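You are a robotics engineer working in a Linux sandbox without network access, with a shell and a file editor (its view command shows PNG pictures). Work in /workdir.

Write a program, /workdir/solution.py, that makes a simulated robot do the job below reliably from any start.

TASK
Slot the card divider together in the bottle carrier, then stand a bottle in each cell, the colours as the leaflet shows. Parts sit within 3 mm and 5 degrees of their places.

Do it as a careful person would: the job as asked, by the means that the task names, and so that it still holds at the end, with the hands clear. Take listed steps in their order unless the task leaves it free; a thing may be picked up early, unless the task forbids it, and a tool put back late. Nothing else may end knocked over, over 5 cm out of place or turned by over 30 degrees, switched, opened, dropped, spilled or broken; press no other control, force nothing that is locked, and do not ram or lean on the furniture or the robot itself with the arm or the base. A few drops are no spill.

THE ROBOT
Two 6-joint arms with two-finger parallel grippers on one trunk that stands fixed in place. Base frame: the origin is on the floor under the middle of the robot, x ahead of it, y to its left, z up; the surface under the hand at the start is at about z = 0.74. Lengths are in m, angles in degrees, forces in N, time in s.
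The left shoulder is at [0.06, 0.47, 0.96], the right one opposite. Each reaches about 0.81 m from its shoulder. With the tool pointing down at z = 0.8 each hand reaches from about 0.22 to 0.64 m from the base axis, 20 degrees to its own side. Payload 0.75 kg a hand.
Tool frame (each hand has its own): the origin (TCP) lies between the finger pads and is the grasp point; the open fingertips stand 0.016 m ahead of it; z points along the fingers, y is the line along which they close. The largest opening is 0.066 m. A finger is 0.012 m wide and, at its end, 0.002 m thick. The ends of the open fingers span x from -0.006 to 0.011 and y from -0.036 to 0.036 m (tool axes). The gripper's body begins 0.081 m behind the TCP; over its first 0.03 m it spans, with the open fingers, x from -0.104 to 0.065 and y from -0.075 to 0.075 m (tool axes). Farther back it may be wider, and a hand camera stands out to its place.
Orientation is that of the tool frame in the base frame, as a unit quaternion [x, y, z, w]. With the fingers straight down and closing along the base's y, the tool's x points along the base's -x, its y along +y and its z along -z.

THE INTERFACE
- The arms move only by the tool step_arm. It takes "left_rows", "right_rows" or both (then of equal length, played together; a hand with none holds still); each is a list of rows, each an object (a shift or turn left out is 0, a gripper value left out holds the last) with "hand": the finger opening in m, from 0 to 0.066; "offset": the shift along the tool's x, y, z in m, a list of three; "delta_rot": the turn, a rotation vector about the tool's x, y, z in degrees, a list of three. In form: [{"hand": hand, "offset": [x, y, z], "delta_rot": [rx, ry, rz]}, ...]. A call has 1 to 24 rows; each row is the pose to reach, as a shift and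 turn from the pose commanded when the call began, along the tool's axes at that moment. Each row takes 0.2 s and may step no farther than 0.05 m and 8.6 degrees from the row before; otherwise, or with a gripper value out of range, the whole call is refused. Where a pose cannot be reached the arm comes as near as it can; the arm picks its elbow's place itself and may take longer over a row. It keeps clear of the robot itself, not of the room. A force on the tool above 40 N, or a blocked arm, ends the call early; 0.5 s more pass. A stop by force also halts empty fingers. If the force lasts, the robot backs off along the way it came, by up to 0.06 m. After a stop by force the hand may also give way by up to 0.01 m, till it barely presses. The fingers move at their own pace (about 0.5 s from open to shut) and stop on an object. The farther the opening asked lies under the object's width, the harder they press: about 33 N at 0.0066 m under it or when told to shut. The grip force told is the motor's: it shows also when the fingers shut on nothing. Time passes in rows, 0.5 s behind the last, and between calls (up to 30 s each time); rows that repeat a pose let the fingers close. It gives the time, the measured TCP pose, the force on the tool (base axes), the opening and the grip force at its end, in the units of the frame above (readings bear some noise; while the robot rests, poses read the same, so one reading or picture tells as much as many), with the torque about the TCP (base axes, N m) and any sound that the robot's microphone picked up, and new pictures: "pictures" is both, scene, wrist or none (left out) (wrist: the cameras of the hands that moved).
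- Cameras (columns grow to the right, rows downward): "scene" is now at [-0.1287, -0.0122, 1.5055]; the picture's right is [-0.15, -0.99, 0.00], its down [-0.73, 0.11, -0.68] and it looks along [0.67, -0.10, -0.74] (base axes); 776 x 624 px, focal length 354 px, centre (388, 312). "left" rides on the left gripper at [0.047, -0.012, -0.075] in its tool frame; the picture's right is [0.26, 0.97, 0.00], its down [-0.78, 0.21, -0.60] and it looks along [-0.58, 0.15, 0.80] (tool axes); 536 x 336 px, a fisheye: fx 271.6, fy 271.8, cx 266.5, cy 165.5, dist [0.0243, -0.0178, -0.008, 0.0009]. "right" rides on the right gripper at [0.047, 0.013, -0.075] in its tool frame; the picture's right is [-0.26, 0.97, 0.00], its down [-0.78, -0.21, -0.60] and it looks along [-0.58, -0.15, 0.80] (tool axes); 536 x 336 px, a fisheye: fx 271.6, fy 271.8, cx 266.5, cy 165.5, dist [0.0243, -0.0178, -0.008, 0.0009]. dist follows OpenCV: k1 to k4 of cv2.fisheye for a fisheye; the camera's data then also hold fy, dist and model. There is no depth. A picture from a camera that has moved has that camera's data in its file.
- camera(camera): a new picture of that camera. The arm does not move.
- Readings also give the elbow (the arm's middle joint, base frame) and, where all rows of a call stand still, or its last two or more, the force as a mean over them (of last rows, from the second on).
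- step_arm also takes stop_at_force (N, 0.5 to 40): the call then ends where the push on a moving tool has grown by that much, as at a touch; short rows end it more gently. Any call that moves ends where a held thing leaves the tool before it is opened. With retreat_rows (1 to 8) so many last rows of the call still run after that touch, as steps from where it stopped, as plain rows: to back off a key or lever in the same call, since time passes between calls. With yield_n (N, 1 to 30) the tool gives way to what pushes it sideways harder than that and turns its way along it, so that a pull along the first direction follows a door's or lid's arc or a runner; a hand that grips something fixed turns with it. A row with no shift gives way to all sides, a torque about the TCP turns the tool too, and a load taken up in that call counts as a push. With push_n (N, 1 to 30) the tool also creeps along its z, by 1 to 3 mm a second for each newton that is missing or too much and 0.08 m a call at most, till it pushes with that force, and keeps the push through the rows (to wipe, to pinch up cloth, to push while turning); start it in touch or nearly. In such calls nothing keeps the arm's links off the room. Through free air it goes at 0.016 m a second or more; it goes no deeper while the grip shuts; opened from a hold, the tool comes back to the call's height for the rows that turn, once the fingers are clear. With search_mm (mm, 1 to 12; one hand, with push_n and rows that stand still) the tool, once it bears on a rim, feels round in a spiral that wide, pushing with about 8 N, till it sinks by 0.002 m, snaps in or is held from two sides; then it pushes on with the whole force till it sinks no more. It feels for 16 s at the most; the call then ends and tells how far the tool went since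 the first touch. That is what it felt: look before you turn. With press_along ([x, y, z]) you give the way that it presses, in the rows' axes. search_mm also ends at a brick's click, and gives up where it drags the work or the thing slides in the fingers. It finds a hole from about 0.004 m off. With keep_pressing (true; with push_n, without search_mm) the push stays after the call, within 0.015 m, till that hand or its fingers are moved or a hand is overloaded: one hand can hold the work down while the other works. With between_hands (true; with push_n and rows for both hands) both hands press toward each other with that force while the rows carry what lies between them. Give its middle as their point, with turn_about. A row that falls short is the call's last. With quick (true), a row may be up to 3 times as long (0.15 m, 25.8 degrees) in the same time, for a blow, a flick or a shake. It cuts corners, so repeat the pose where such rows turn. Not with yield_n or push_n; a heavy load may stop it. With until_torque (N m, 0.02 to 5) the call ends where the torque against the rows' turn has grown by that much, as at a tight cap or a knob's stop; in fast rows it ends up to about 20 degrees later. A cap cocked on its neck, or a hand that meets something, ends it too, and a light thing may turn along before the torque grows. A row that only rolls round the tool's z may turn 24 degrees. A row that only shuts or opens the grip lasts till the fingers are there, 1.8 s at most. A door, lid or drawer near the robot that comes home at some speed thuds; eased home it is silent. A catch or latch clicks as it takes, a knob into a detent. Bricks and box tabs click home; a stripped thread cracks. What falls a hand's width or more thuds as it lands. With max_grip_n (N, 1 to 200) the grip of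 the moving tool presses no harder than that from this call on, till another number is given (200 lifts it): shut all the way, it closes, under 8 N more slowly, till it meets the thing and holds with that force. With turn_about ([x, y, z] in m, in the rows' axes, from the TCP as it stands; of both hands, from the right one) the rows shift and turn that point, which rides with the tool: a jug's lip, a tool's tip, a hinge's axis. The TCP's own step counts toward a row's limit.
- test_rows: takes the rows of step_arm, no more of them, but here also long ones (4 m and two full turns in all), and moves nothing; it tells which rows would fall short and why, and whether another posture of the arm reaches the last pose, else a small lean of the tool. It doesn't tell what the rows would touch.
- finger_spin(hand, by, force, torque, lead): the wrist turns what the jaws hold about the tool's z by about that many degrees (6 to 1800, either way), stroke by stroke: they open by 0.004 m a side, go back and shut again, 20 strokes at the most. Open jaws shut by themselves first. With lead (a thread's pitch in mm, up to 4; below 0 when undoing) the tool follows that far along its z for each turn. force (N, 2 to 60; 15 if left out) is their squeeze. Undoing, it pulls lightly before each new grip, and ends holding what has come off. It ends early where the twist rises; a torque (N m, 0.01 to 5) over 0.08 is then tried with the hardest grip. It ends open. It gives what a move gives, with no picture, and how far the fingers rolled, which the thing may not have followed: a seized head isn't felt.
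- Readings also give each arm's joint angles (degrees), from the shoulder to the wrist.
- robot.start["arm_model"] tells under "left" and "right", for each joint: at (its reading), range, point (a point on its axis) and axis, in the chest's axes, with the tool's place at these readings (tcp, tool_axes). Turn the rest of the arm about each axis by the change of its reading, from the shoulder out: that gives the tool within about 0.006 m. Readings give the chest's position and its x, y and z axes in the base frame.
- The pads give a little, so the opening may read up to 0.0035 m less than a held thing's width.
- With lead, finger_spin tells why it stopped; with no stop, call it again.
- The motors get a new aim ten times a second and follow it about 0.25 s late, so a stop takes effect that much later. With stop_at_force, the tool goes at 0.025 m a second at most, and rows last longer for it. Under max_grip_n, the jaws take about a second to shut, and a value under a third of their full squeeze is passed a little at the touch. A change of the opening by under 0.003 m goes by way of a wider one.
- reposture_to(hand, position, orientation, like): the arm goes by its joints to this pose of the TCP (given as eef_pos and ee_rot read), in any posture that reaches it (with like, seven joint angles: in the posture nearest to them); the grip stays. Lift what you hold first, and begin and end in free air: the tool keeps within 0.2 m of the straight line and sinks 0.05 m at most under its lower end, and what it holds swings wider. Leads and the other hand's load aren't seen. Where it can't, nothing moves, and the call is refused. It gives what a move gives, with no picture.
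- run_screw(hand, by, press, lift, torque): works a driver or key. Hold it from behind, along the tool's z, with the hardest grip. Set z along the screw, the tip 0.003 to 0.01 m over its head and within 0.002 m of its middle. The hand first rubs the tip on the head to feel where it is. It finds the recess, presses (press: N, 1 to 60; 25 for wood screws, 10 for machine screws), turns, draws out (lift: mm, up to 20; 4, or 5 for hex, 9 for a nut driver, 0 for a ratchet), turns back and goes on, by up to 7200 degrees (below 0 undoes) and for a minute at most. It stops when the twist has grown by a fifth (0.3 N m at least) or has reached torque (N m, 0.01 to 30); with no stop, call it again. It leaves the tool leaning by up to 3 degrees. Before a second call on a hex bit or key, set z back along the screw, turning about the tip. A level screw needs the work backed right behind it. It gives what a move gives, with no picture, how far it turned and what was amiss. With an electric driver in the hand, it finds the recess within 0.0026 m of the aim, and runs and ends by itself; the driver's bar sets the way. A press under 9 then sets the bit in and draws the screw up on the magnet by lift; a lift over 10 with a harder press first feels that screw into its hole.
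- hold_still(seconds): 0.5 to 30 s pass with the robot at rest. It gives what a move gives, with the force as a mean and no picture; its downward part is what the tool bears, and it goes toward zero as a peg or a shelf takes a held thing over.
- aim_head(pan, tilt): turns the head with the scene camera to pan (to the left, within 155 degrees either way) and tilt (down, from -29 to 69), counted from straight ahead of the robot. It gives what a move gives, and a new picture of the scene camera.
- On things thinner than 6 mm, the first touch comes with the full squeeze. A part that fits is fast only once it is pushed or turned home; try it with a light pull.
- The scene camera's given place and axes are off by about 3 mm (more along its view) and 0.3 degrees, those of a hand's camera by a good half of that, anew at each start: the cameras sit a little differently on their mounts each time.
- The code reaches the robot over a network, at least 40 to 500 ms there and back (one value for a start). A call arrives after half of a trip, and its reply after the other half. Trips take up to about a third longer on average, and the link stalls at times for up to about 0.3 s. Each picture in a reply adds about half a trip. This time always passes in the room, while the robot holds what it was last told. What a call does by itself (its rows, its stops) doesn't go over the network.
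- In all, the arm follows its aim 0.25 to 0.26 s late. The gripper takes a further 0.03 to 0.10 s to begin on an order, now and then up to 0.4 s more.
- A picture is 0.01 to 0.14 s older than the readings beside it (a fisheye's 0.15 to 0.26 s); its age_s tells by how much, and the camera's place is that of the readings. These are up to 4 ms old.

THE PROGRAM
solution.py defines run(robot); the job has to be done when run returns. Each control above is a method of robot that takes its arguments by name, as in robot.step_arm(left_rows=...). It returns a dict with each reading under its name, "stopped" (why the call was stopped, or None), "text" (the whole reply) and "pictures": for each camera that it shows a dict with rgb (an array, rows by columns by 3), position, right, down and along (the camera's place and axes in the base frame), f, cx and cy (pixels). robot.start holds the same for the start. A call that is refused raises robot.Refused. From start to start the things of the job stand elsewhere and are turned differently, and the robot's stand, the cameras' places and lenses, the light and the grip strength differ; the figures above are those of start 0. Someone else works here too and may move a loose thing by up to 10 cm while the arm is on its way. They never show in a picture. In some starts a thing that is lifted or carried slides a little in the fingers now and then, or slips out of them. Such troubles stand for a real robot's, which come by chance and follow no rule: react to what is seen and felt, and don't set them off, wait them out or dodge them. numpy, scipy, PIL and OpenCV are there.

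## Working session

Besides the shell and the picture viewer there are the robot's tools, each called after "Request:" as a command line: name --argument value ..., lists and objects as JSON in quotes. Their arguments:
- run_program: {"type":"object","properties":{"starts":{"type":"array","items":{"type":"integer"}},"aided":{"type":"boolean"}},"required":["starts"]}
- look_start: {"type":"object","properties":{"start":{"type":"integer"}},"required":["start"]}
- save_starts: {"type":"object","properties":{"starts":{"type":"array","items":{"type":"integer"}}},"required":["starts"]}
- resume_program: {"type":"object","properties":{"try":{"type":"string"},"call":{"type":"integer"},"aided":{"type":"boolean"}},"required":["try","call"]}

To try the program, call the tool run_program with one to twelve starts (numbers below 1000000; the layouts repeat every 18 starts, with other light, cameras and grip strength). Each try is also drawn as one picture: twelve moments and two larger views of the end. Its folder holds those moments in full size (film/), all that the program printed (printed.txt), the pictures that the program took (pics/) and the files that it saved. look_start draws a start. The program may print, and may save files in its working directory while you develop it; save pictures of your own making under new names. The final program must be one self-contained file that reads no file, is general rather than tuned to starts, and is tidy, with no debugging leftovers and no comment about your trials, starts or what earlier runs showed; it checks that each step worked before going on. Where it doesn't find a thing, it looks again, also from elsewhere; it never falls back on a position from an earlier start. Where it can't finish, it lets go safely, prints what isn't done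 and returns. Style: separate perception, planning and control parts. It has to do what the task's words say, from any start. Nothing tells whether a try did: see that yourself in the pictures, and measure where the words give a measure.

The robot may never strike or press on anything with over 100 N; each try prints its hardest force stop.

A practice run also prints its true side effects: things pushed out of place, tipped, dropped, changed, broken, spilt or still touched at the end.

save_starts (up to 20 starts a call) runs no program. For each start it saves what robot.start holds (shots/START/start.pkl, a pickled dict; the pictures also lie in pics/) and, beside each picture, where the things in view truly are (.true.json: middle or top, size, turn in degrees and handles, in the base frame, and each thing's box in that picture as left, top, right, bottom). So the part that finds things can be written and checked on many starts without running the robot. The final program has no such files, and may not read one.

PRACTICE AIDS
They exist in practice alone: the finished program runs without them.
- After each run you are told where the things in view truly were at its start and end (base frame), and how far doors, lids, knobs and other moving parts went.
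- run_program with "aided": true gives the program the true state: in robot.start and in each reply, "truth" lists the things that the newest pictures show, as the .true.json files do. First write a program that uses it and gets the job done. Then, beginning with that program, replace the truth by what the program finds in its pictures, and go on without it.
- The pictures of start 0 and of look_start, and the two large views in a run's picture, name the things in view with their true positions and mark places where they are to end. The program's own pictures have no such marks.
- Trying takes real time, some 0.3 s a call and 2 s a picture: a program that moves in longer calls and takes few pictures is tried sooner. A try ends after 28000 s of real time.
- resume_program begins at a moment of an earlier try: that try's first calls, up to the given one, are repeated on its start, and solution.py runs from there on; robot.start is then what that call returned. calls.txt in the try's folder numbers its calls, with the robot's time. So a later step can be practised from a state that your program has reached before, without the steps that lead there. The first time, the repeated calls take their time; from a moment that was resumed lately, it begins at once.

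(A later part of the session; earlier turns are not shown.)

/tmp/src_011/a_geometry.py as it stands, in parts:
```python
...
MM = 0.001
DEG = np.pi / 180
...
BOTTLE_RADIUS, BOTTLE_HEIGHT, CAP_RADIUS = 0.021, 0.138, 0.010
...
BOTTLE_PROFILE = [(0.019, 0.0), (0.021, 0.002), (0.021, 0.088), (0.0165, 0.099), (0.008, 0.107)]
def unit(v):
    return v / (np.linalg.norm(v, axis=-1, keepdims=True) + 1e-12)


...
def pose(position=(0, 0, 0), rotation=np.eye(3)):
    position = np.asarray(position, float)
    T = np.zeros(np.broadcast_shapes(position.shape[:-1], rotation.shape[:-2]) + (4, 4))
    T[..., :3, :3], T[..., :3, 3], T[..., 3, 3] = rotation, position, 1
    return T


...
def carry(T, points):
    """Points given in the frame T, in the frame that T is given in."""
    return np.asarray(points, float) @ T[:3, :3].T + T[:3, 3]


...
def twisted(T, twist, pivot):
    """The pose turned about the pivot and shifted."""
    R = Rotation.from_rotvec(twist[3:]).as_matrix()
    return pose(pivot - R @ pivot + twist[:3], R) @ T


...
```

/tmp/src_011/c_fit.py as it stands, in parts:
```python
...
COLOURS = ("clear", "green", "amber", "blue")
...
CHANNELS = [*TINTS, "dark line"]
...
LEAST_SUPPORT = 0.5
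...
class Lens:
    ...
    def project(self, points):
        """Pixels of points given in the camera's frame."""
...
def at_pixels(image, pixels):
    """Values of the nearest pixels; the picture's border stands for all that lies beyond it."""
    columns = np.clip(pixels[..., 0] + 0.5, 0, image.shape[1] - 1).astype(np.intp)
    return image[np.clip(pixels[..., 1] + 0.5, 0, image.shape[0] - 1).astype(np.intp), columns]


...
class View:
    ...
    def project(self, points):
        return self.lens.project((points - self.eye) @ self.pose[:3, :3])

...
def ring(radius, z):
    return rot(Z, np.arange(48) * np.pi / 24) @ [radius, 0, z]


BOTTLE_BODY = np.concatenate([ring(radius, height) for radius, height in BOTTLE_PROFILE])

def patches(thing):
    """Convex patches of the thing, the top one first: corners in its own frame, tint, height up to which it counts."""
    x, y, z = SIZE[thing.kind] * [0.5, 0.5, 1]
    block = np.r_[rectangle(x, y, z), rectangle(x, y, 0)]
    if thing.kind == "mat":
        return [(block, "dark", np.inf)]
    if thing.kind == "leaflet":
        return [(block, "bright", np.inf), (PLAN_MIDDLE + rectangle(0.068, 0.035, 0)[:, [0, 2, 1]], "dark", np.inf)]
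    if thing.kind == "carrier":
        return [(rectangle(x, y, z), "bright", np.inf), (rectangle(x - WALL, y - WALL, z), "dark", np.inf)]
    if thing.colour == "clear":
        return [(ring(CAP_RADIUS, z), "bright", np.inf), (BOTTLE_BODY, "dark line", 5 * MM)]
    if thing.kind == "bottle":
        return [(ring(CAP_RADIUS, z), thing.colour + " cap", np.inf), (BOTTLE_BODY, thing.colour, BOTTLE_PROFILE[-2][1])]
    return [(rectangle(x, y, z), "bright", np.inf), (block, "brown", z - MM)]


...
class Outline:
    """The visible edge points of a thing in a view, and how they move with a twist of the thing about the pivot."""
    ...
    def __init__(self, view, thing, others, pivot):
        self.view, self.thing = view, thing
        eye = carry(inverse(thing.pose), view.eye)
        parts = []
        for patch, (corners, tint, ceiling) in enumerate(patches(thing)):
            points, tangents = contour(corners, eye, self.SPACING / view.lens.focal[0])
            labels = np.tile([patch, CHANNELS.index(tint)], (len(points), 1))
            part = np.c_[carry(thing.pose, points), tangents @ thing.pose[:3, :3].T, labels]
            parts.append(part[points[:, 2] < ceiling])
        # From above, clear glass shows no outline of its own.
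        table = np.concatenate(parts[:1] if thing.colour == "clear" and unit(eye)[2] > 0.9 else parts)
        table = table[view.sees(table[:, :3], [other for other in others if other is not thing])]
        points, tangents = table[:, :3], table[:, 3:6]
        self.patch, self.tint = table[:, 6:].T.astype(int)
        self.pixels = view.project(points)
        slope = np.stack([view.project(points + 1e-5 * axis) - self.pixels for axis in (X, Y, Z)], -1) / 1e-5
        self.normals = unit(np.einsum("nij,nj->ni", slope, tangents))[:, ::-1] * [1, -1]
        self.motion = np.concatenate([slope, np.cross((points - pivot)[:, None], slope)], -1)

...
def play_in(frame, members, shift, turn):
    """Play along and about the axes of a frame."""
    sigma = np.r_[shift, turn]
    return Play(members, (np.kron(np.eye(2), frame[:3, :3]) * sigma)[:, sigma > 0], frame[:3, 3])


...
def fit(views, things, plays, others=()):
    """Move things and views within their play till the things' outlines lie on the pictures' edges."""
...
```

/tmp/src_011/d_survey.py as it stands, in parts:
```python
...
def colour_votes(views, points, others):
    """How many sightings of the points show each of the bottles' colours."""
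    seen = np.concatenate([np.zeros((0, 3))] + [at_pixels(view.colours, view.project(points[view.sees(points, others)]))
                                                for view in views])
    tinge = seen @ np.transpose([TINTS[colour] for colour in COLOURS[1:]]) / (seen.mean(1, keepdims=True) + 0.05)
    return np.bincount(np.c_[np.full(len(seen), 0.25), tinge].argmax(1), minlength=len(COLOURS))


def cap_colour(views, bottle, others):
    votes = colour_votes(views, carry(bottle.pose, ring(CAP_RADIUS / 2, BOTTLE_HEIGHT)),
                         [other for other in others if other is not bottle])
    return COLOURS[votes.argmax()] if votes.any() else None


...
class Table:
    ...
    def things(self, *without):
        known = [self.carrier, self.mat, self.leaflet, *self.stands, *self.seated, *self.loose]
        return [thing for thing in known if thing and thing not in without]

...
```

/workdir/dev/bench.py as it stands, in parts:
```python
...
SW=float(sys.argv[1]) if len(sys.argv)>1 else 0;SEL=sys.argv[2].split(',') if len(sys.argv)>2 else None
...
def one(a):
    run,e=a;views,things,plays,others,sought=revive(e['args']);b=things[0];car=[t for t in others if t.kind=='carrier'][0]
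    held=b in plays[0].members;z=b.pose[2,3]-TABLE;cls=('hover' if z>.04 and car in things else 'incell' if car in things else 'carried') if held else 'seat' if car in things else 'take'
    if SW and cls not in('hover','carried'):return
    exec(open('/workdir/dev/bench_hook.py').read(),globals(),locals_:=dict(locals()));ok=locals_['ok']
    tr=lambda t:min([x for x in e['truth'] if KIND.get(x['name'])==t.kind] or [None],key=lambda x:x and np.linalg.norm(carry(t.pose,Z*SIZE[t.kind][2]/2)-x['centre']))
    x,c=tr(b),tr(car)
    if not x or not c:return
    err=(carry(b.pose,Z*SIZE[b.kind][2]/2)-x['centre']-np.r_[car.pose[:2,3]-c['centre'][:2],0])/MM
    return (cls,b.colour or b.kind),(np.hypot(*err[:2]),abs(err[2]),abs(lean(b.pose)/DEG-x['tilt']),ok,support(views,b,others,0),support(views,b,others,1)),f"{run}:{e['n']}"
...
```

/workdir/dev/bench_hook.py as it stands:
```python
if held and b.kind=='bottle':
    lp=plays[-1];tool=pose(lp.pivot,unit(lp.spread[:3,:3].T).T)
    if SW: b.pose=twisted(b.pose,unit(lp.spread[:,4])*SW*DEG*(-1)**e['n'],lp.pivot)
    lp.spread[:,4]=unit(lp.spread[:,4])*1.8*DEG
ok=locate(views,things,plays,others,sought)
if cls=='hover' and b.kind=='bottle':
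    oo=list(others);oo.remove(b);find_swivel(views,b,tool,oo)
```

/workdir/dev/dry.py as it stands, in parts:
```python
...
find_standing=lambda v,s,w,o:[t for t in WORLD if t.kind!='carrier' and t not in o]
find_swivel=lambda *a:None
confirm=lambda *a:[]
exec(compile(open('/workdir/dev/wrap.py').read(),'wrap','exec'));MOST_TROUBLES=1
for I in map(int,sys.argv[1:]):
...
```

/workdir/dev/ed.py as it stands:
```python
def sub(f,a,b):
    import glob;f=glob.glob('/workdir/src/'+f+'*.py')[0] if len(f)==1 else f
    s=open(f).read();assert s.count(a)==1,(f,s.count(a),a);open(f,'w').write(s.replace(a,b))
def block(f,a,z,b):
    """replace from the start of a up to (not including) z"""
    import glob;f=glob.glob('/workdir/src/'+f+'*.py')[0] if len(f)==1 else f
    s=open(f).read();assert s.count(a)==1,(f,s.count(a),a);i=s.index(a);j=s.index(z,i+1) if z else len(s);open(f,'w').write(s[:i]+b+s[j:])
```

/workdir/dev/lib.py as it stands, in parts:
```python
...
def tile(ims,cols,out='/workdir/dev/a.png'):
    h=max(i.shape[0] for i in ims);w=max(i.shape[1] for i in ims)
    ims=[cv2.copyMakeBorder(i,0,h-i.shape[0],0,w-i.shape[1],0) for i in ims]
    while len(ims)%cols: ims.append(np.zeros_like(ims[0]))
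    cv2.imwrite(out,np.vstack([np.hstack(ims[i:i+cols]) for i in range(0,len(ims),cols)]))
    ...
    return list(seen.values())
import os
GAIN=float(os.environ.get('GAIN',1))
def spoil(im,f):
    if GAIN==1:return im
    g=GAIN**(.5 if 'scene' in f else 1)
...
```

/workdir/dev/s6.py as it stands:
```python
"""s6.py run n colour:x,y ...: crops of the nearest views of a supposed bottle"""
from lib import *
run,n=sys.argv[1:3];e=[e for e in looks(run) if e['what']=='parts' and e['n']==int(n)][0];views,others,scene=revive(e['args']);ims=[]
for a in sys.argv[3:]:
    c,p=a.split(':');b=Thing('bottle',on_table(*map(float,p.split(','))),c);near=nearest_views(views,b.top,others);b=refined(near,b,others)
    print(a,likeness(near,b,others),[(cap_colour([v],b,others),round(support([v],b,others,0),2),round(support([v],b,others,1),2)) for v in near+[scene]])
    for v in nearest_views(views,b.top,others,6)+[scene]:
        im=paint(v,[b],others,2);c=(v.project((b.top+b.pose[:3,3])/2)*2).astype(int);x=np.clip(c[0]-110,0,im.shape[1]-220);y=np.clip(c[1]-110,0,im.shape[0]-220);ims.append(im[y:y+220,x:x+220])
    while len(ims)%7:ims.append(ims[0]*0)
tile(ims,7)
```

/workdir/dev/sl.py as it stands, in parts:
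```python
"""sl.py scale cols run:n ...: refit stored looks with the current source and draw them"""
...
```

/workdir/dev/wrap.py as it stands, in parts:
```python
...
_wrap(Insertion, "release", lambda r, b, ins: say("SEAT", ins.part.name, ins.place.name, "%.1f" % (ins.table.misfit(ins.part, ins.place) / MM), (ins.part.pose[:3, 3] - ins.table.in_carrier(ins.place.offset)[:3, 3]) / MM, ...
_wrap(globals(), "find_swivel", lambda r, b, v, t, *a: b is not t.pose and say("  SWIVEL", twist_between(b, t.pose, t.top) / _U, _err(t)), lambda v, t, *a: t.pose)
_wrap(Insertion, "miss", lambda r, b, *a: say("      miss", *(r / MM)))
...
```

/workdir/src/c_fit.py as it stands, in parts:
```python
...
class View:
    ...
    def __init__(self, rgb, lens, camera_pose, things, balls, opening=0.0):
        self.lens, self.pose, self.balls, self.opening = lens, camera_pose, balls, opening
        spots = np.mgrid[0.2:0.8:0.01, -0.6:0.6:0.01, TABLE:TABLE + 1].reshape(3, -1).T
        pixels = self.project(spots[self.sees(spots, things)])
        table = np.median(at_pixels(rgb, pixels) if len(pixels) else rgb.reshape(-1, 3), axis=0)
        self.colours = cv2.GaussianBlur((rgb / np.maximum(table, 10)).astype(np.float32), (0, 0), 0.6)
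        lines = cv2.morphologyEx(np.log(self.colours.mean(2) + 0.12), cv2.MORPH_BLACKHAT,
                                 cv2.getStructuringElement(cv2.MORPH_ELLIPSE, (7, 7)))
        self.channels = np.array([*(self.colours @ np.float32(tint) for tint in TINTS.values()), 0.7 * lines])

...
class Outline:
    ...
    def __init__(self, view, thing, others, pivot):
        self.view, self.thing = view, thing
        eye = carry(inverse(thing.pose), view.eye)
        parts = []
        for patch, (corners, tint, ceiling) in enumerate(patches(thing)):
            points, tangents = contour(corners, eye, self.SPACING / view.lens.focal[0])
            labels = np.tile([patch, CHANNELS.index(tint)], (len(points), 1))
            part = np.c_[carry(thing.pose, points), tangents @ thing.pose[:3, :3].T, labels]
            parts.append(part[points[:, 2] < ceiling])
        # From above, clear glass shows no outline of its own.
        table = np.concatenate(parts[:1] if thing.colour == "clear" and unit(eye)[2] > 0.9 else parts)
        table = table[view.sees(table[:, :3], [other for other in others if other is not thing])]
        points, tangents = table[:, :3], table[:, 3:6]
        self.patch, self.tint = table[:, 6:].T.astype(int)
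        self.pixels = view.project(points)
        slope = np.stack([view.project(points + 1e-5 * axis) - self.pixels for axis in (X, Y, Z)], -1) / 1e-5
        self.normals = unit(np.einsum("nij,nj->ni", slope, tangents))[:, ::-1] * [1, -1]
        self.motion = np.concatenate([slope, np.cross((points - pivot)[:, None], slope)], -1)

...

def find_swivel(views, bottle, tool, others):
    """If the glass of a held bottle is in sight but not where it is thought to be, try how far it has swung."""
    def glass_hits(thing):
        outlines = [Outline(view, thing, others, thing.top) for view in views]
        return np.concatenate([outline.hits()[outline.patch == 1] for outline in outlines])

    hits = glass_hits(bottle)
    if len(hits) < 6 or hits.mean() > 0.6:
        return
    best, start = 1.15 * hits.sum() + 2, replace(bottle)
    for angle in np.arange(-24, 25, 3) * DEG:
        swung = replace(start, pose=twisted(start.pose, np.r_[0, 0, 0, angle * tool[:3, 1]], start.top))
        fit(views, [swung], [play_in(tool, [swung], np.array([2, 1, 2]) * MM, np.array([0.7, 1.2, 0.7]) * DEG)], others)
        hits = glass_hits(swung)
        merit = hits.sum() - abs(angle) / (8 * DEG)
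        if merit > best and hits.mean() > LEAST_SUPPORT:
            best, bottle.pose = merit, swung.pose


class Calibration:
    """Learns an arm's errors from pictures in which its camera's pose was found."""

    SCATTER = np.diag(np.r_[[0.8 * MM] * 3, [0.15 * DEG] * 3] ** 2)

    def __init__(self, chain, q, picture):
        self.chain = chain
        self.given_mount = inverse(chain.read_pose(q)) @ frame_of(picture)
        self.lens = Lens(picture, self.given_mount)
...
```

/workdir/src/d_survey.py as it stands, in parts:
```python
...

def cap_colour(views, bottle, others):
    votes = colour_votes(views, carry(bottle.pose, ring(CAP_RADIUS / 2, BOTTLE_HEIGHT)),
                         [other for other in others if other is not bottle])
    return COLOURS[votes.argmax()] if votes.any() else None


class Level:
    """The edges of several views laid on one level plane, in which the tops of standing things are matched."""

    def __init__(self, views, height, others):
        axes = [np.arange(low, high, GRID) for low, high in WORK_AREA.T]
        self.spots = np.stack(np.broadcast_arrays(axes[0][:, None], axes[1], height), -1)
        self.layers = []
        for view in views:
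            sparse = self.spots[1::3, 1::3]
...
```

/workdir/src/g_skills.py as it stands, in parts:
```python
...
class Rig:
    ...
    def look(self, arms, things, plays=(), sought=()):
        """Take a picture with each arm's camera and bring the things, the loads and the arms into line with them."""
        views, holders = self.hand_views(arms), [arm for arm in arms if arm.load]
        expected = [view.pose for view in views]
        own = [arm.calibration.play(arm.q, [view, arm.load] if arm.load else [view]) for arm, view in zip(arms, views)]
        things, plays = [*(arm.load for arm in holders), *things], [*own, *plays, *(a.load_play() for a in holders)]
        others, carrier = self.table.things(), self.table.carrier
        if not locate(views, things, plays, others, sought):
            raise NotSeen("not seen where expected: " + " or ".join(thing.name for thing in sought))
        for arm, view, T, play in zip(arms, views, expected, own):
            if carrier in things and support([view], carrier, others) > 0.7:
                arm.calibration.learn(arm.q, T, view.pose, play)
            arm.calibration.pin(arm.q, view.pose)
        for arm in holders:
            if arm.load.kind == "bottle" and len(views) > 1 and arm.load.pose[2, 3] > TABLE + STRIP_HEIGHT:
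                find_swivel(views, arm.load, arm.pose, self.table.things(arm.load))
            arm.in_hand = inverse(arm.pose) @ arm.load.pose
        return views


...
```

```bash
cd /workdir/dev; export OMP_NUM_THREADS=1; python3 - <<'E'
from ed import *
block('d','def cap_colour','class Level','''def cap_colour(views, bottle, others):
    """The colour of the cap's top and side. Since glare whitens a cap, white counts for less."""
    points = np.r_[ring(CAP_RADIUS / 2, BOTTLE_HEIGHT), ring(CAP_RADIUS / 2, BOTTLE_HEIGHT - 0.012)]
    votes = colour_votes(views, carry(bottle.pose, points), [other for other in others if other is not bottle])
    return COLOURS[(votes * [0.3, 1, 1, 1]).argmax()] if votes.any() else None


''')
sub('c','''        spots = np.mgrid[0.2:0.8:0.01''','''        # What is nearly white in the picture may be far brighter; where all is white, no edge can be seen.
        whiteness = np.maximum(rgb.min(2, keepdims=True) - 235.0, 0)
        self.glare = cv2.erode(np.uint8(whiteness > 8), np.ones((3, 3))).astype(bool)
        rgb = rgb + 1.5 * whiteness
        spots = np.mgrid[0.2:0.8:0.01''')
sub('c','''        points, tangents = table[:, :3], table[:, 3:6]
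''','''        table = table[~(at_pixels(view.glare, view.project(table[:, :3])) & (table[:, 7] <= CHANNELS.index("dark")))]
        points, tangents = table[:, :3], table[:, 3:6]
''')
sub('c','unit(eye)[2] > 0.9 else','unit(eye)[2] > 0.95 else')
E
GAIN=1.3 R='011*' python3 s7.py; echo; python3 s7.py
```

```text
01114 cal 0.59 {'blue': 2, 'amber': 1, 'green': 2, 'clear': 1} MISSED minia [0.451, -0.34] MISSED minia [0.597, 0.024]
01115 cal 0.94 | 01116 cal 0.93 | 01117 cal 0.77 | 01118 cal 0.91 | 01119 cal 0.86 | 01121 cal 0.79 | 01122 cal 0.96 {'blue': 2, 'amber': 1, 'green': 2, 'clear': 2} MISSED minia [0.212, -0.419]
01123 cal 0.95 | 01124 cal 0.98 | 
0100 cal 0.86 | 01010 cal 0.86 | 01011 cal 0.91 | 01012 cal 0.83 | 0104 cal 0.83 | 0105 cal 0.93 | 0106 cal 0.90 | 0107 cal 0.88 | 0108 cal 0.95 | 0109 cal 0.89 | 01114 cal 0.84 | 01115 cal 0.89 | 01116 cal 0.84 | 01117 cal 0.84 | 01118 cal 0.88 | 01119 cal 0.85 | 01121 cal 0.89 | 01122 cal 0.88 {'blue': 2, 'amber': 1, 'green': 2, 'clear': 2} MISSED minia [0.212, -0.419]
01123 cal 0.96 | 01124 cal 0.88 | 
```

```bash
cd /workdir/dev; export OMP_NUM_THREADS=1; grep -c PARTS ../runs/011_*/trace.txt | tr '\n' ' '; grep -m1 PARTS ../runs/011_start22/trace.txt; python3 s1.py 011_start22 011_start17 011_start23 011_start14| cut -c1-250; n=$(grep -m1 PARTS ../runs/011_start22/trace.txt | sed 's/\[\([0-9]*\).*/\1/'); grep -A13 -m1 PARTS ../runs/011_start22/trace.txt | grep -E "amber"; python3 s6.py 011_start22 $n amber:.212,-.419 | sed 's/np.float..//g'
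```

```text
../runs/011_start14/trace.txt:3 ../runs/011_start15/trace.txt:2 ../runs/011_start16/trace.txt:1 ../runs/011_start17/trace.txt:3 ../runs/011_start18/trace.txt:1 ../runs/011_start19/trace.txt:1 ../runs/011_start21/trace.txt:1 ../runs/011_start22/trace.txt:2 ../runs/011_start23/trace.txt:3 ../runs/011_start24/trace.txt:1 [61 132s] PARTS 7.6s 17
011_start22, 61, 17, 9s, long 0.89, short 0.77, short 0.80, short 0.79, blue 0.79, blue 0.61, amber 0.74, green 0.70, green 0.74, clear 0.89, clear 0.86, MISSED, ('miniature bottle', [0.212, -0.419, 0.809])
011_start22, 84, 24, 9s, long 0.92, short 0.86, short 0.85, short 0.83, blue 0.79, blue 0.61, amber 0.74, amber 0.64, green 0.70, green 0.74, clear 0.89, clear 0.86, 
011_start17, 60, 17, 7s, long 0.86, short 0.75, short 0.76, short 0.72, blue 0.75, blue 0.76, amber 0.75, amber 0.81, green 0.70, green 0.72, clear 0.88, clear 0.88, 
011_start17, 260, 7, 6s, blue 0.81, blue 0.75, amber 0.78, amber 0.73, green 0.75, green 0.67, clear 0.88, clear 0.88, FALSE[ 0.81 -0.56] clear 0.55, MISSED, ('short divider strip', [0.501, 0.339, 0.781]), ('miniature bottle', [0.545, -0.199, 0.809])
011_start17, 303, 7, 6s, blue 0.81, blue 0.75, amber 0.75, amber 0.75, green 0.72, green 0.73, clear 0.88, clear 0.88, MISSED, ('miniature bottle', [0.527, -0.191, 0.809])
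011_start23, 60, 17, 8s, long 0.73, short 0.82, short 0.77, short 0.77, blue 0.75, blue 0.72, amber 0.73, amber 0.73, green 0.67, green 0.73, clear 0.88, clear 0.89, 
011_start23, 122, 7, 8s, short 0.81, long 0.85, short 0.85, short 0.81, blue 0.72, amber 0.73, amber 0.73, green 0.65, green 0.73, clear 0.89, clear 0.88, MISSED, ('miniature bottle', [0.526, -0.15, 0.809]), ('miniature bottle', [0.794, -0.309, 0.809
011_start23, 146, 14, 7s, long 0.85, short 0.81, short 0.85, short 0.81, blue 0.72, blue 0.75, amber 0.73, amber 0.73, green 0.65, green 0.77, clear 0.89, clear 0.88, MISSED, ('miniature bottle', [0.526, -0.15, 0.809])
011_start14, 123, 20, 7s, long 0.71, short 0.79, short 0.77, short 0.80, blue 0.67, blue 0.60, amber 0.71, amber 0.75, green 0.72, green 0.68, clear 0.88, clear 0.88, 
011_start14, 147, 27, 8s, short 0.84, long 0.73, short 0.85, short 0.82, blue 0.67, blue 0.60, amber 0.71, amber 0.75, green 0.72, green 0.68, clear 0.88, clear 0.88, 
011_start14, 171, 34, 11s, short 0.84, long 0.73, short 0.82, short 0.85, blue 0.67, blue 0.60, amber 0.75, amber 0.71, green 0.72, green 0.68, clear 0.88, clear 0.88, 
[61 132s]     amber bottle [ 509.8 -223.2] 0.76 err[ 0.7  0.6 -0.5] lean 0.0/0
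amber:.212,-.419 0.61742425 [('amber', (0.42), (0.82)), ('amber', (0.83), (0.2))]
```

View /workdir/dev/a.png

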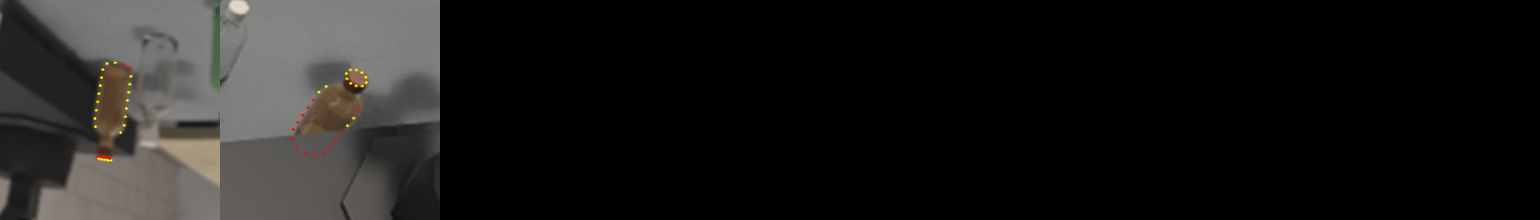

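```bash
cd /workdir/dev; export OMP_NUM_THREADS=1; python3 - <<'E'
from ed import *
block('c','def find_swivel','class Calibration','''def find_swing(views, bottle, others):
    """If the glass of a held bottle is in sight but not where it is thought to be, try how far it has swung."""
    def glass_hits(thing):
        outlines = [Outline(view, thing, others, thing.top) for view in views]
        return np.concatenate([outline.hits()[outline.patch == 1] for outline in outlines])

    hits = glass_hits(bottle)
    if len(hits) < 6 or hits.mean() > 0.6:
        return
    best, start = 1.15 * hits.sum() + 1, replace(bottle)
    swings = np.mgrid[-20:21:4, -20:21:4, 0:1].reshape(3, -1).T * DEG
    for swing in swings[np.linalg.norm(swings, axis=1) < 21 * DEG]:
        swung = replace(start, pose=twisted(start.pose, np.r_[0, 0, 0, swing], start.top))
        fit(views, [swung], [play_in(pose(swung.top), [swung], [0.7 * MM] * 3, np.array([1.3, 1.3, 0]) * DEG)], others)
        hits = glass_hits(swung)
        merit = hits.sum() - np.linalg.norm(swung.pose[:3, 2] - start.pose[:3, 2]) / (5 * DEG)
        if merit > best and hits.sum() > LEAST_SUPPORT * len(hits):
            best, bottle.pose = merit, swung.pose


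''')
sub('f','find_swivel(views, arm.load, arm.pose, self.table.things(arm.load))','find_swing(views, arm.load, self.table.things(arm.load))')
sub('/workdir/dev/wrap.py','"find_swivel"','"find_swing"')
sub('/workdir/dev/dry.py','find_swivel','find_swing')
sub('/workdir/dev/bench_hook.py','find_swivel(views,b,tool,oo)','len(views)>1 and find_swing(views,b,oo)')
sub('/workdir/dev/bench_hook.py',"unit(lp.spread[:,4])*SW*DEG*(-1)**e['n']","np.r_[0,0,0,np.cos(e['n']),np.sin(e['n']),0]*SW*DEG")
E
time R='011*' timeout 570 python3 bench.py
```

```text
Traceback (most recent call last):
  File "<stdin>", line 23, in <module>
  File "/workdir/dev/ed.py", line 3, in sub
    s=open(f).read();assert s.count(a)==1,(f,s.count(a),a);open(f,'w').write(s.replace(a,b))
                            ^^^^^^^^^^^^^
AssertionError: ('/workdir/src/f_arm.py', 0, 'find_swivel(views, arm.load, arm.pose, self.table.things(arm.load))')
multiprocessing.pool.RemoteTraceback: 
"""
Traceback (most recent call last):
  File "/workdir/dev/bench.py", line 12, in one
    exec(open('/workdir/dev/bench_hook.py').read(),globals(),locals_:=dict(locals()));ok=locals_['ok']
    ~~~~^^^^^^^^^^^^^^^^^^^^^^^^^^^^^^^^^^^^^^^^^^^^^^^^^^^^^^^^^^^^^^^^^^^^^^^^^^^^^
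  File "<string>", line 7, in <module>
NameError: name 'find_swivel' is not defined. Did you mean: 'find_swing'?
"""

The above exception was the direct cause of the following exception:

Traceback (most recent call last):
  File "/workdir/dev/bench.py", line 22, in <module>
    for r in p.imap(one,J,8):
             ~~~~~~^^^^^^^^^
NameError: name 'find_swivel' is not defined

real	0m3.356s
user	0m5.637s
sys	0m0.406s
```

```bash
cd /workdir/dev; export OMP_NUM_THREADS=1; grep -n "find_swi" ../src/*.py wrap.py dry.py bench_hook.py | cut -c1-120; python3 - <<'E'
from ed import *
sub('g','find_swivel(views, arm.load, arm.pose, self.table.things(arm.load))','find_swing(views, arm.load, self.table.things(arm.load))')
sub('/workdir/dev/wrap.py','"find_swivel"','"find_swing"')
sub('/workdir/dev/dry.py','find_swivel','find_swing')
sub('/workdir/dev/bench_hook.py','find_swivel(views,b,tool,oo)','len(views)>1 and find_swing(views,b,oo)')
sub('/workdir/dev/bench_hook.py',"unit(lp.spread[:,4])*SW*DEG*(-1)**e['n']","np.r_[0,0,0,np.cos(e['n']),np.sin(e['n']),0]*SW*DEG")
E
time R='011*' timeout 570 python3 bench.py
```

```text
../src/c_fit.py:333:def find_swing(views, bottle, others):
../src/g_skills.py:85:                find_swivel(views, arm.load, arm.pose, self.table.things(arm.load))
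wrap.py:62:_wrap(globals(), "find_swivel", lambda r, b, v, t, *a: b is not t.pose and say("  SWIVEL", twist_between(b, t
dry.py:39:find_swivel=lambda *a:None
bench_hook.py:7:    oo=list(others);oo.remove(b);find_swivel(views,b,tool,oo)
carried amber n  1 xy 0.46/0.5 z 0.2/0.2 tilt 0.8/0.8 fail 0 sup 0.46 0.92 0
carried blue  n  7 xy 1.14/1.8 z 1.2/2.7 tilt 0.4/0.8 fail 0 sup 0.79 0.69 0
carried clear n  6 xy 2.75/5.5 z 0.8/1.7 tilt 1.1/3.7 fail 0 sup 0.86 0.00 1 19:397(6,1,4)
carried green n  2 xy 0.84/1.0 z 1.5/2.1 tilt 0.5/0.6 fail 0 sup 0.74 0.87 0
hover   amber n 34 xy 0.97/2.6 z 0.4/1.2 tilt 0.5/1.0 fail 0 sup 0.80 0.72 0
hover   blue  n 34 xy 1.43/4.7 z 0.8/1.9 tilt 0.5/2.3 fail 0 sup 0.83 0.68 2 21:280(5,2,2) 21:284(5,0,0)
hover   clear n 38 xy 1.41/2.7 z 0.5/1.9 tilt 0.7/1.9 fail 0 sup 0.85 0.76 2 15:509(3,0,2) 17:553(3,0,1)
hover   green n 34 xy 0.82/1.5 z 0.9/1.8 tilt 0.5/1.6 fail 0 sup 0.68 0.75 0
hover   long  n  9 xy 1.28/3.1 z 0.4/1.1 tilt 0.4/0.8 fail 0 sup 0.73 0.77 1 22:101(3,0,0)
hover   short n 56 xy 1.11/5.9 z 0.6/1.3 tilt 0.3/0.8 fail 0 sup 0.81 0.79 1 15:148(6,0,0)
incell  amber n 17 xy 0.94/1.7 z 0.5/1.3 tilt 0.4/0.8 fail 0 sup 0.83 0.67 0
incell  blue  n 17 xy 0.93/1.7 z 0.8/2.2 tilt 0.5/1.0 fail 0 sup 0.86 0.83 0
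incell  clear n 16 xy 1.53/3.1 z 0.8/1.9 tilt 0.7/1.7 fail 0 sup 0.87 0.00 2 15:381(3,2,2) 15:522(3,0,2)
incell  green n 17 xy 0.62/1.0 z 0.9/2.1 tilt 0.4/0.9 fail 0 sup 0.73 0.83 0
incell  long  n  9 xy 1.62/3.4 z 0.4/1.1 tilt 0.5/1.1 fail 0 sup 0.80 0.79 1 22:107(3,0,1)
incell  short n 27 xy 0.98/2.0 z 0.4/1.4 tilt 0.4/1.1 fail 0 sup 0.94 0.66 0
seat    amber n 17 xy 0.74/1.1 z 0.0/0.0 tilt 0.0/0.0 fail 0 sup 0.93 0.73 0
seat    blue  n 17 xy 0.70/1.3 z 0.0/0.0 tilt 0.0/0.0 fail 0 sup 0.92 0.93 0
seat    clear n 22 xy 0.80/1.5 z 0.0/0.0 tilt 0.0/0.0 fail 0 sup 0.92 0.00 0
seat    green n 18 xy 0.50/1.0 z 0.0/0.0 tilt 0.0/0.0 fail 0 sup 0.82 0.93 0
seat    long  n  9 xy 1.02/1.5 z 0.4/0.7 tilt 0.5/0.7 fail 0 sup 0.87 0.83 0
seat    short n 27 xy 0.63/1.2 z 0.2/0.4 tilt 0.2/0.5 fail 0 sup 0.96 0.76 0
take    amber n 41 xy 1.60/2.9 z 0.0/0.0 tilt 0.0/0.0 fail 0 sup 0.91 0.90 3 15:258(3,0,0) 17:226(3,0,0) 17:484(3,0,0)
take    blue  n 55 xy 1.30/4.0 z 0.0/0.0 tilt 0.0/0.0 fail 0 sup 0.82 0.86 2 16:473(3,0,0) 17:376(4,0,0)
take    clear n 50 xy 1.77/5.4 z 0.0/0.0 tilt 0.0/0.0 fail 0 sup 0.88 0.00 4 15:357(5,0,0) 15:360(5,0,0) 17:410(3,0,0)
take    green n 40 xy 1.77/4.8 z 0.0/0.0 tilt 0.0/0.0 fail 0 sup 0.74 0.90 4 15:292(5,0,0) 15:295(4,0,0) 15:407(3,0,0)
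take    long  n 23 xy 1.67/3.1 z 0.0/0.6 tilt 0.3/3.0 fail 0 sup 0.92 0.85 4 17:63(3,0,0) 18:67(3,0,0) 23:150(1,0,3)
take    short n 56 xy 1.38/2.6 z 0.0/1.2 tilt 0.0/0.2 fail 0 sup 0.91 0.88 0
real	1m40.526s
user	3m10.081s
sys	0m6.981s
```

```bash
cd /workdir/dev; export OMP_NUM_THREADS=1; python3 sl.py 2 4 011_start15:148 011_start21:280 011_start21:284 011_start22:107 | cut -c1-150; echo GAIN1.3; GAIN=1.3 R='011*' timeout 280 python3 bench.py | grep -v " 0$" | cut -c1-150; echo GAIN.5;  GAIN=.5 R='011*' timeout 280 python3 bench.py | grep -v " 0$" | cut -c1-150
```

```text
011_start15:148 True [('short strip', [0.98, 0.42]), ('carrier', [0.96, 0.93]), ('mat', [0.96, 0.98])]
011_start21:280 True [('blue bottle', [0.52, 0.68]), ('carrier', [0.98, 0.94]), ('mat', [0.96, 0.97])]
011_start21:284 True [('blue bottle', [0.47, 0.75]), ('carrier', [0.98, 0.94]), ('mat', [0.96, 0.97])]
011_start22:107 True [('long strip', [0.8, 0.85]), ('carrier', [0.95, 0.92]), ('mat', [0.88, 0.94])]
GAIN1.3
carried clear n  6 xy 2.74/5.5 z 1.0/2.5 tilt 1.2/3.7 fail 0 sup 0.86 0.00 1 19:397(6,1,4)
hover   amber n 34 xy 0.98/2.7 z 0.5/1.5 tilt 0.5/1.0 fail 0 sup 0.80 0.72 1 21:209(3,1,1)
hover   blue  n 34 xy 1.41/4.6 z 0.8/2.0 tilt 0.5/2.3 fail 0 sup 0.82 0.68 2 21:280(5,2,1) 21:284(4,1,0)
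hover   clear n 38 xy 1.39/2.6 z 0.6/1.8 tilt 0.7/1.9 fail 0 sup 0.84 0.77 2 15:509(3,0,2) 21:316(3,1,1)
hover   short n 56 xy 1.10/5.9 z 0.6/1.3 tilt 0.3/1.0 fail 0 sup 0.81 0.80 1 15:148(6,0,1)
incell  clear n 16 xy 1.56/3.0 z 0.7/1.9 tilt 0.8/1.7 fail 0 sup 0.88 0.00 2 15:381(3,2,2) 15:522(3,0,2)
incell  long  n  9 xy 1.60/3.4 z 0.5/1.6 tilt 0.6/1.3 fail 0 sup 0.80 0.79 1 22:107(3,0,1)
take    amber n 41 xy 1.60/2.9 z 0.0/0.0 tilt 0.0/0.0 fail 0 sup 0.87 0.90 3 15:258(3,0,0) 17:226(3,0,0) 17:484(3,0,0)
take    blue  n 55 xy 1.35/4.4 z 0.0/0.0 tilt 0.0/0.0 fail 1 sup 0.70 0.86 3 16:473(3,0,0) 17:376(4,0,0) 21:436(0,0,0)
take    clear n 50 xy 1.79/5.4 z 0.0/0.0 tilt 0.0/0.0 fail 0 sup 0.86 0.00 4 15:357(5,0,0) 15:360(5,0,0) 17:410(4,0,0)
take    green n 40 xy 1.77/4.8 z 0.0/0.0 tilt 0.0/0.0 fail 0 sup 0.70 0.90 4 15:292(5,0,0) 15:295(4,0,0) 15:407(3,0,0)
take    long  n 23 xy 1.76/3.1 z 0.1/2.4 tilt 0.3/3.0 fail 0 sup 0.92 0.86 4 17:63(3,0,0) 18:67(3,0,0) 23:150(1,0,3)
GAIN.5
carried clear n  6 xy 2.76/5.5 z 0.9/2.1 tilt 1.1/3.7 fail 0 sup 0.84 0.00 2 15:485(3,0,1) 19:397(6,1,4)
hover   blue  n 34 xy 1.43/4.6 z 0.9/1.8 tilt 0.5/2.2 fail 0 sup 0.82 0.68 3 21:280(4,1,1) 21:284(5,1,0) 24:350(3,1,2)
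hover   clear n 38 xy 1.45/2.6 z 0.5/1.8 tilt 0.7/2.0 fail 0 sup 0.84 0.77 1 21:316(3,1,1)
hover   long  n  9 xy 1.22/3.3 z 0.4/1.2 tilt 0.4/0.8 fail 0 sup 0.73 0.76 1 22:101(3,0,0)
incell  clear n 16 xy 1.58/3.1 z 0.7/1.8 tilt 0.7/1.7 fail 0 sup 0.87 0.00 2 15:381(3,1,1) 15:522(3,0,2)
incell  long  n  9 xy 1.59/3.4 z 0.4/1.2 tilt 0.5/1.1 fail 0 sup 0.79 0.73 1 22:107(3,0,1)
take    amber n 41 xy 1.56/3.0 z 0.0/0.0 tilt 0.0/0.0 fail 0 sup 0.78 0.86 2 17:226(3,0,0) 17:484(3,0,0)
take    blue  n 55 xy 1.38/4.5 z 0.0/0.0 tilt 0.0/0.0 fail 0 sup 0.79 0.82 3 15:572(3,0,0) 16:473(3,0,0) 17:376(5,0,0)
take    clear n 50 xy 1.77/5.5 z 0.0/0.0 tilt 0.0/0.0 fail 0 sup 0.87 0.00 4 15:357(5,0,0) 15:360(5,0,0) 17:410(3,0,0)
take    green n 40 xy 1.79/5.3 z 0.0/0.0 tilt 0.0/0.0 fail 0 sup 0.69 0.84 4 15:292(5,0,0) 15:295(4,0,0) 15:407(3,0,0)
take    long  n 23 xy 1.70/3.2 z 0.1/1.2 tilt 0.3/3.0 fail 0 sup 0.92 0.83 5 17:63(3,0,0) 17:66(3,0,0) 18:67(3,0,0)
```

View /workdir/dev/a.png

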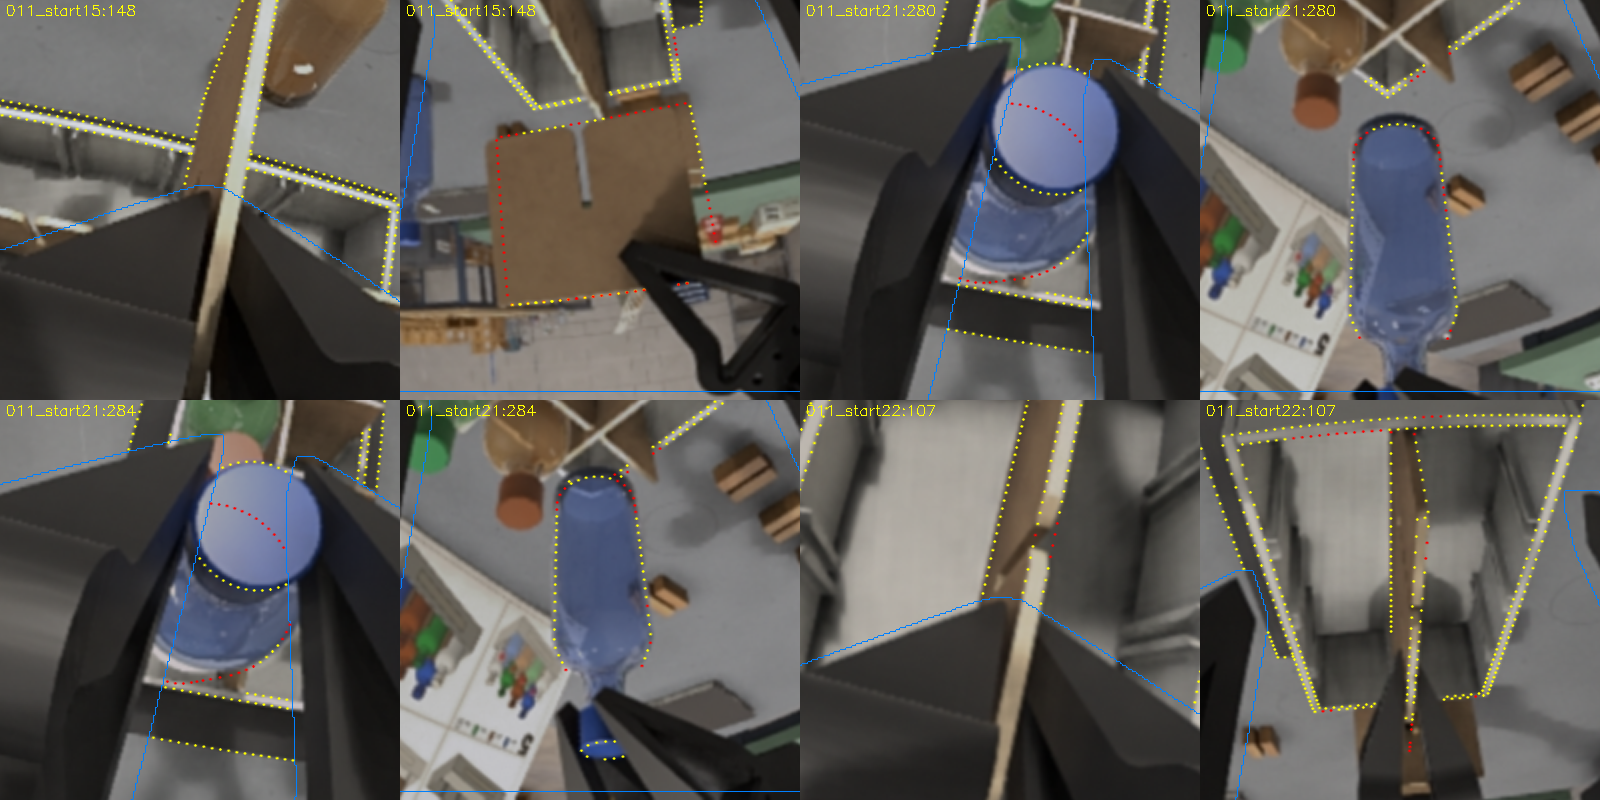

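```bash
cd /workdir/dev; export OMP_NUM_THREADS=1; rm -rf /tmp/v; cp -r ../src /tmp/v; python3 - <<'E'
from ed import *
f='/tmp/v/c_fit.py'
sub(f,'''        return [(ring(CAP_RADIUS, z), thing.colour + " cap", np.inf), (BOTTLE_BODY, thing.colour, BOTTLE_PROFILE[-2][1])]''','''        return [(ring(CAP_RADIUS, z), thing.colour + " cap", np.inf), (TINTED, thing.colour, BOTTLE_PROFILE[-2][1])]+[(BOTTLE_BODY, "dark line", 5 * MM)]*DL''')
sub(f,'def patches(','''import os
FZ,DL,CUT=map(int,os.environ['VV'].split(','))
TINTED=np.concatenate([ring(r,h+FZ*MM*(h<.01)) for r,h in BOTTLE_PROFILE])
def patches(''')
sub(f,'np.tile([patch, CHANNELS','np.tile([min(patch,1), CHANNELS')
sub(f,'part[points[:, 2] < ceiling]','part[(points[:, 2] < ceiling)&((points[:,2]>CUT*MM)|(tint not in COLOURS))]')
sub(f,'parts[:1] if thing.colour == "clear" and unit(eye)[2] > 0.95 else parts','parts[:-1] if tint=="dark line" and unit(eye)[2] > 0.95 else parts')
E
for v in 4,0,-1 4,1,-1 0,1,6; do echo $v; VV=$v SRC=/tmp/v R='011*' NB=2 python3 bench.py 0 amber,blue,green | grep -vE "carried|seat" | cut -c1-120; done
```

```text
4,0,-1
hover   amber n 34 xy 1.06/2.6 z 0.8/2.5 tilt 0.5/1.1 fail 0 sup 0.77 0.73 0
hover   blue  n 34 xy 1.23/3.0 z 1.4/3.1 tilt 0.6/2.4 fail 0 sup 0.79 0.70 2 21:280(3,1,0) 21:284(3,0,1)
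hover   green n 34 xy 1.03/1.7 z 1.4/3.1 tilt 0.5/2.2 fail 0 sup 0.65 0.71 0
incell  amber n 17 xy 0.95/1.7 z 0.5/1.3 tilt 0.4/0.8 fail 0 sup 0.83 0.67 0
incell  blue  n 17 xy 0.94/1.7 z 0.8/2.2 tilt 0.5/1.0 fail 0 sup 0.85 0.83 0
incell  green n 17 xy 0.61/1.0 z 0.9/2.2 tilt 0.4/0.9 fail 0 sup 0.72 0.83 0
take    amber n 41 xy 1.60/2.9 z 0.0/0.0 tilt 0.0/0.0 fail 0 sup 0.91 0.90 3 15:258(3,0,0) 17:226(3,0,0)
take    blue  n 55 xy 1.30/4.0 z 0.0/0.0 tilt 0.0/0.0 fail 0 sup 0.82 0.86 2 16:473(3,0,0) 17:376(4,0,0)
take    green n 40 xy 1.77/4.8 z 0.0/0.0 tilt 0.0/0.0 fail 0 sup 0.74 0.90 4 15:292(5,0,0) 15:295(4,0,0)
4,1,-1
hover   amber n 34 xy 1.09/2.7 z 0.9/2.0 tilt 0.5/1.1 fail 0 sup 0.77 0.73 1 21:209(3,0,0)
hover   blue  n 34 xy 1.08/2.6 z 1.3/2.5 tilt 0.5/2.3 fail 0 sup 0.80 0.71 0
hover   green n 34 xy 0.87/1.7 z 1.4/2.4 tilt 0.4/1.2 fail 0 sup 0.63 0.71 0
incell  amber n 17 xy 0.95/1.7 z 0.5/1.3 tilt 0.4/0.8 fail 0 sup 0.83 0.67 0
incell  blue  n 17 xy 0.94/1.7 z 0.8/2.2 tilt 0.5/1.0 fail 0 sup 0.85 0.83 0
incell  green n 17 xy 0.61/1.0 z 0.9/2.2 tilt 0.4/0.9 fail 0 sup 0.72 0.83 0
take    amber n 41 xy 1.60/2.9 z 0.0/0.0 tilt 0.0/0.0 fail 0 sup 0.91 0.90 3 15:258(3,0,0) 17:226(3,0,0)
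take    blue  n 55 xy 1.30/4.0 z 0.0/0.0 tilt 0.0/0.0 fail 0 sup 0.82 0.86 2 16:473(3,0,0) 17:376(4,0,0)
take    green n 40 xy 1.77/4.8 z 0.0/0.0 tilt 0.0/0.0 fail 0 sup 0.74 0.90 4 15:292(5,0,0) 15:295(4,0,0)
0,1,6
hover   amber n 34 xy 1.04/2.7 z 0.7/1.6 tilt 0.5/1.1 fail 0 sup 0.78 0.80 1 21:209(3,0,0)
hover   blue  n 34 xy 0.95/2.1 z 1.0/1.9 tilt 0.4/2.1 fail 0 sup 0.82 0.77 0
hover   green n 34 xy 0.81/1.6 z 1.1/2.0 tilt 0.5/1.4 fail 0 sup 0.66 0.77 0
incell  amber n 17 xy 0.94/1.7 z 0.5/1.3 tilt 0.4/0.8 fail 0 sup 0.83 0.67 0
incell  blue  n 17 xy 0.93/1.7 z 0.8/2.2 tilt 0.5/1.0 fail 0 sup 0.86 0.84 0
incell  green n 17 xy 0.62/1.0 z 0.9/2.1 tilt 0.4/0.9 fail 0 sup 0.73 0.83 0
take    amber n 41 xy 1.60/2.9 z 0.0/0.0 tilt 0.0/0.0 fail 0 sup 0.91 0.91 3 15:258(3,0,0) 17:226(3,0,0)
take    blue  n 55 xy 1.30/4.0 z 0.0/0.0 tilt 0.0/0.0 fail 0 sup 0.82 0.88 2 16:473(3,0,0) 17:376(4,0,0)
take    green n 40 xy 1.76/4.7 z 0.0/0.0 tilt 0.0/0.0 fail 0 sup 0.74 0.91 4 15:292(5,0,0) 15:295(4,0,0)
```

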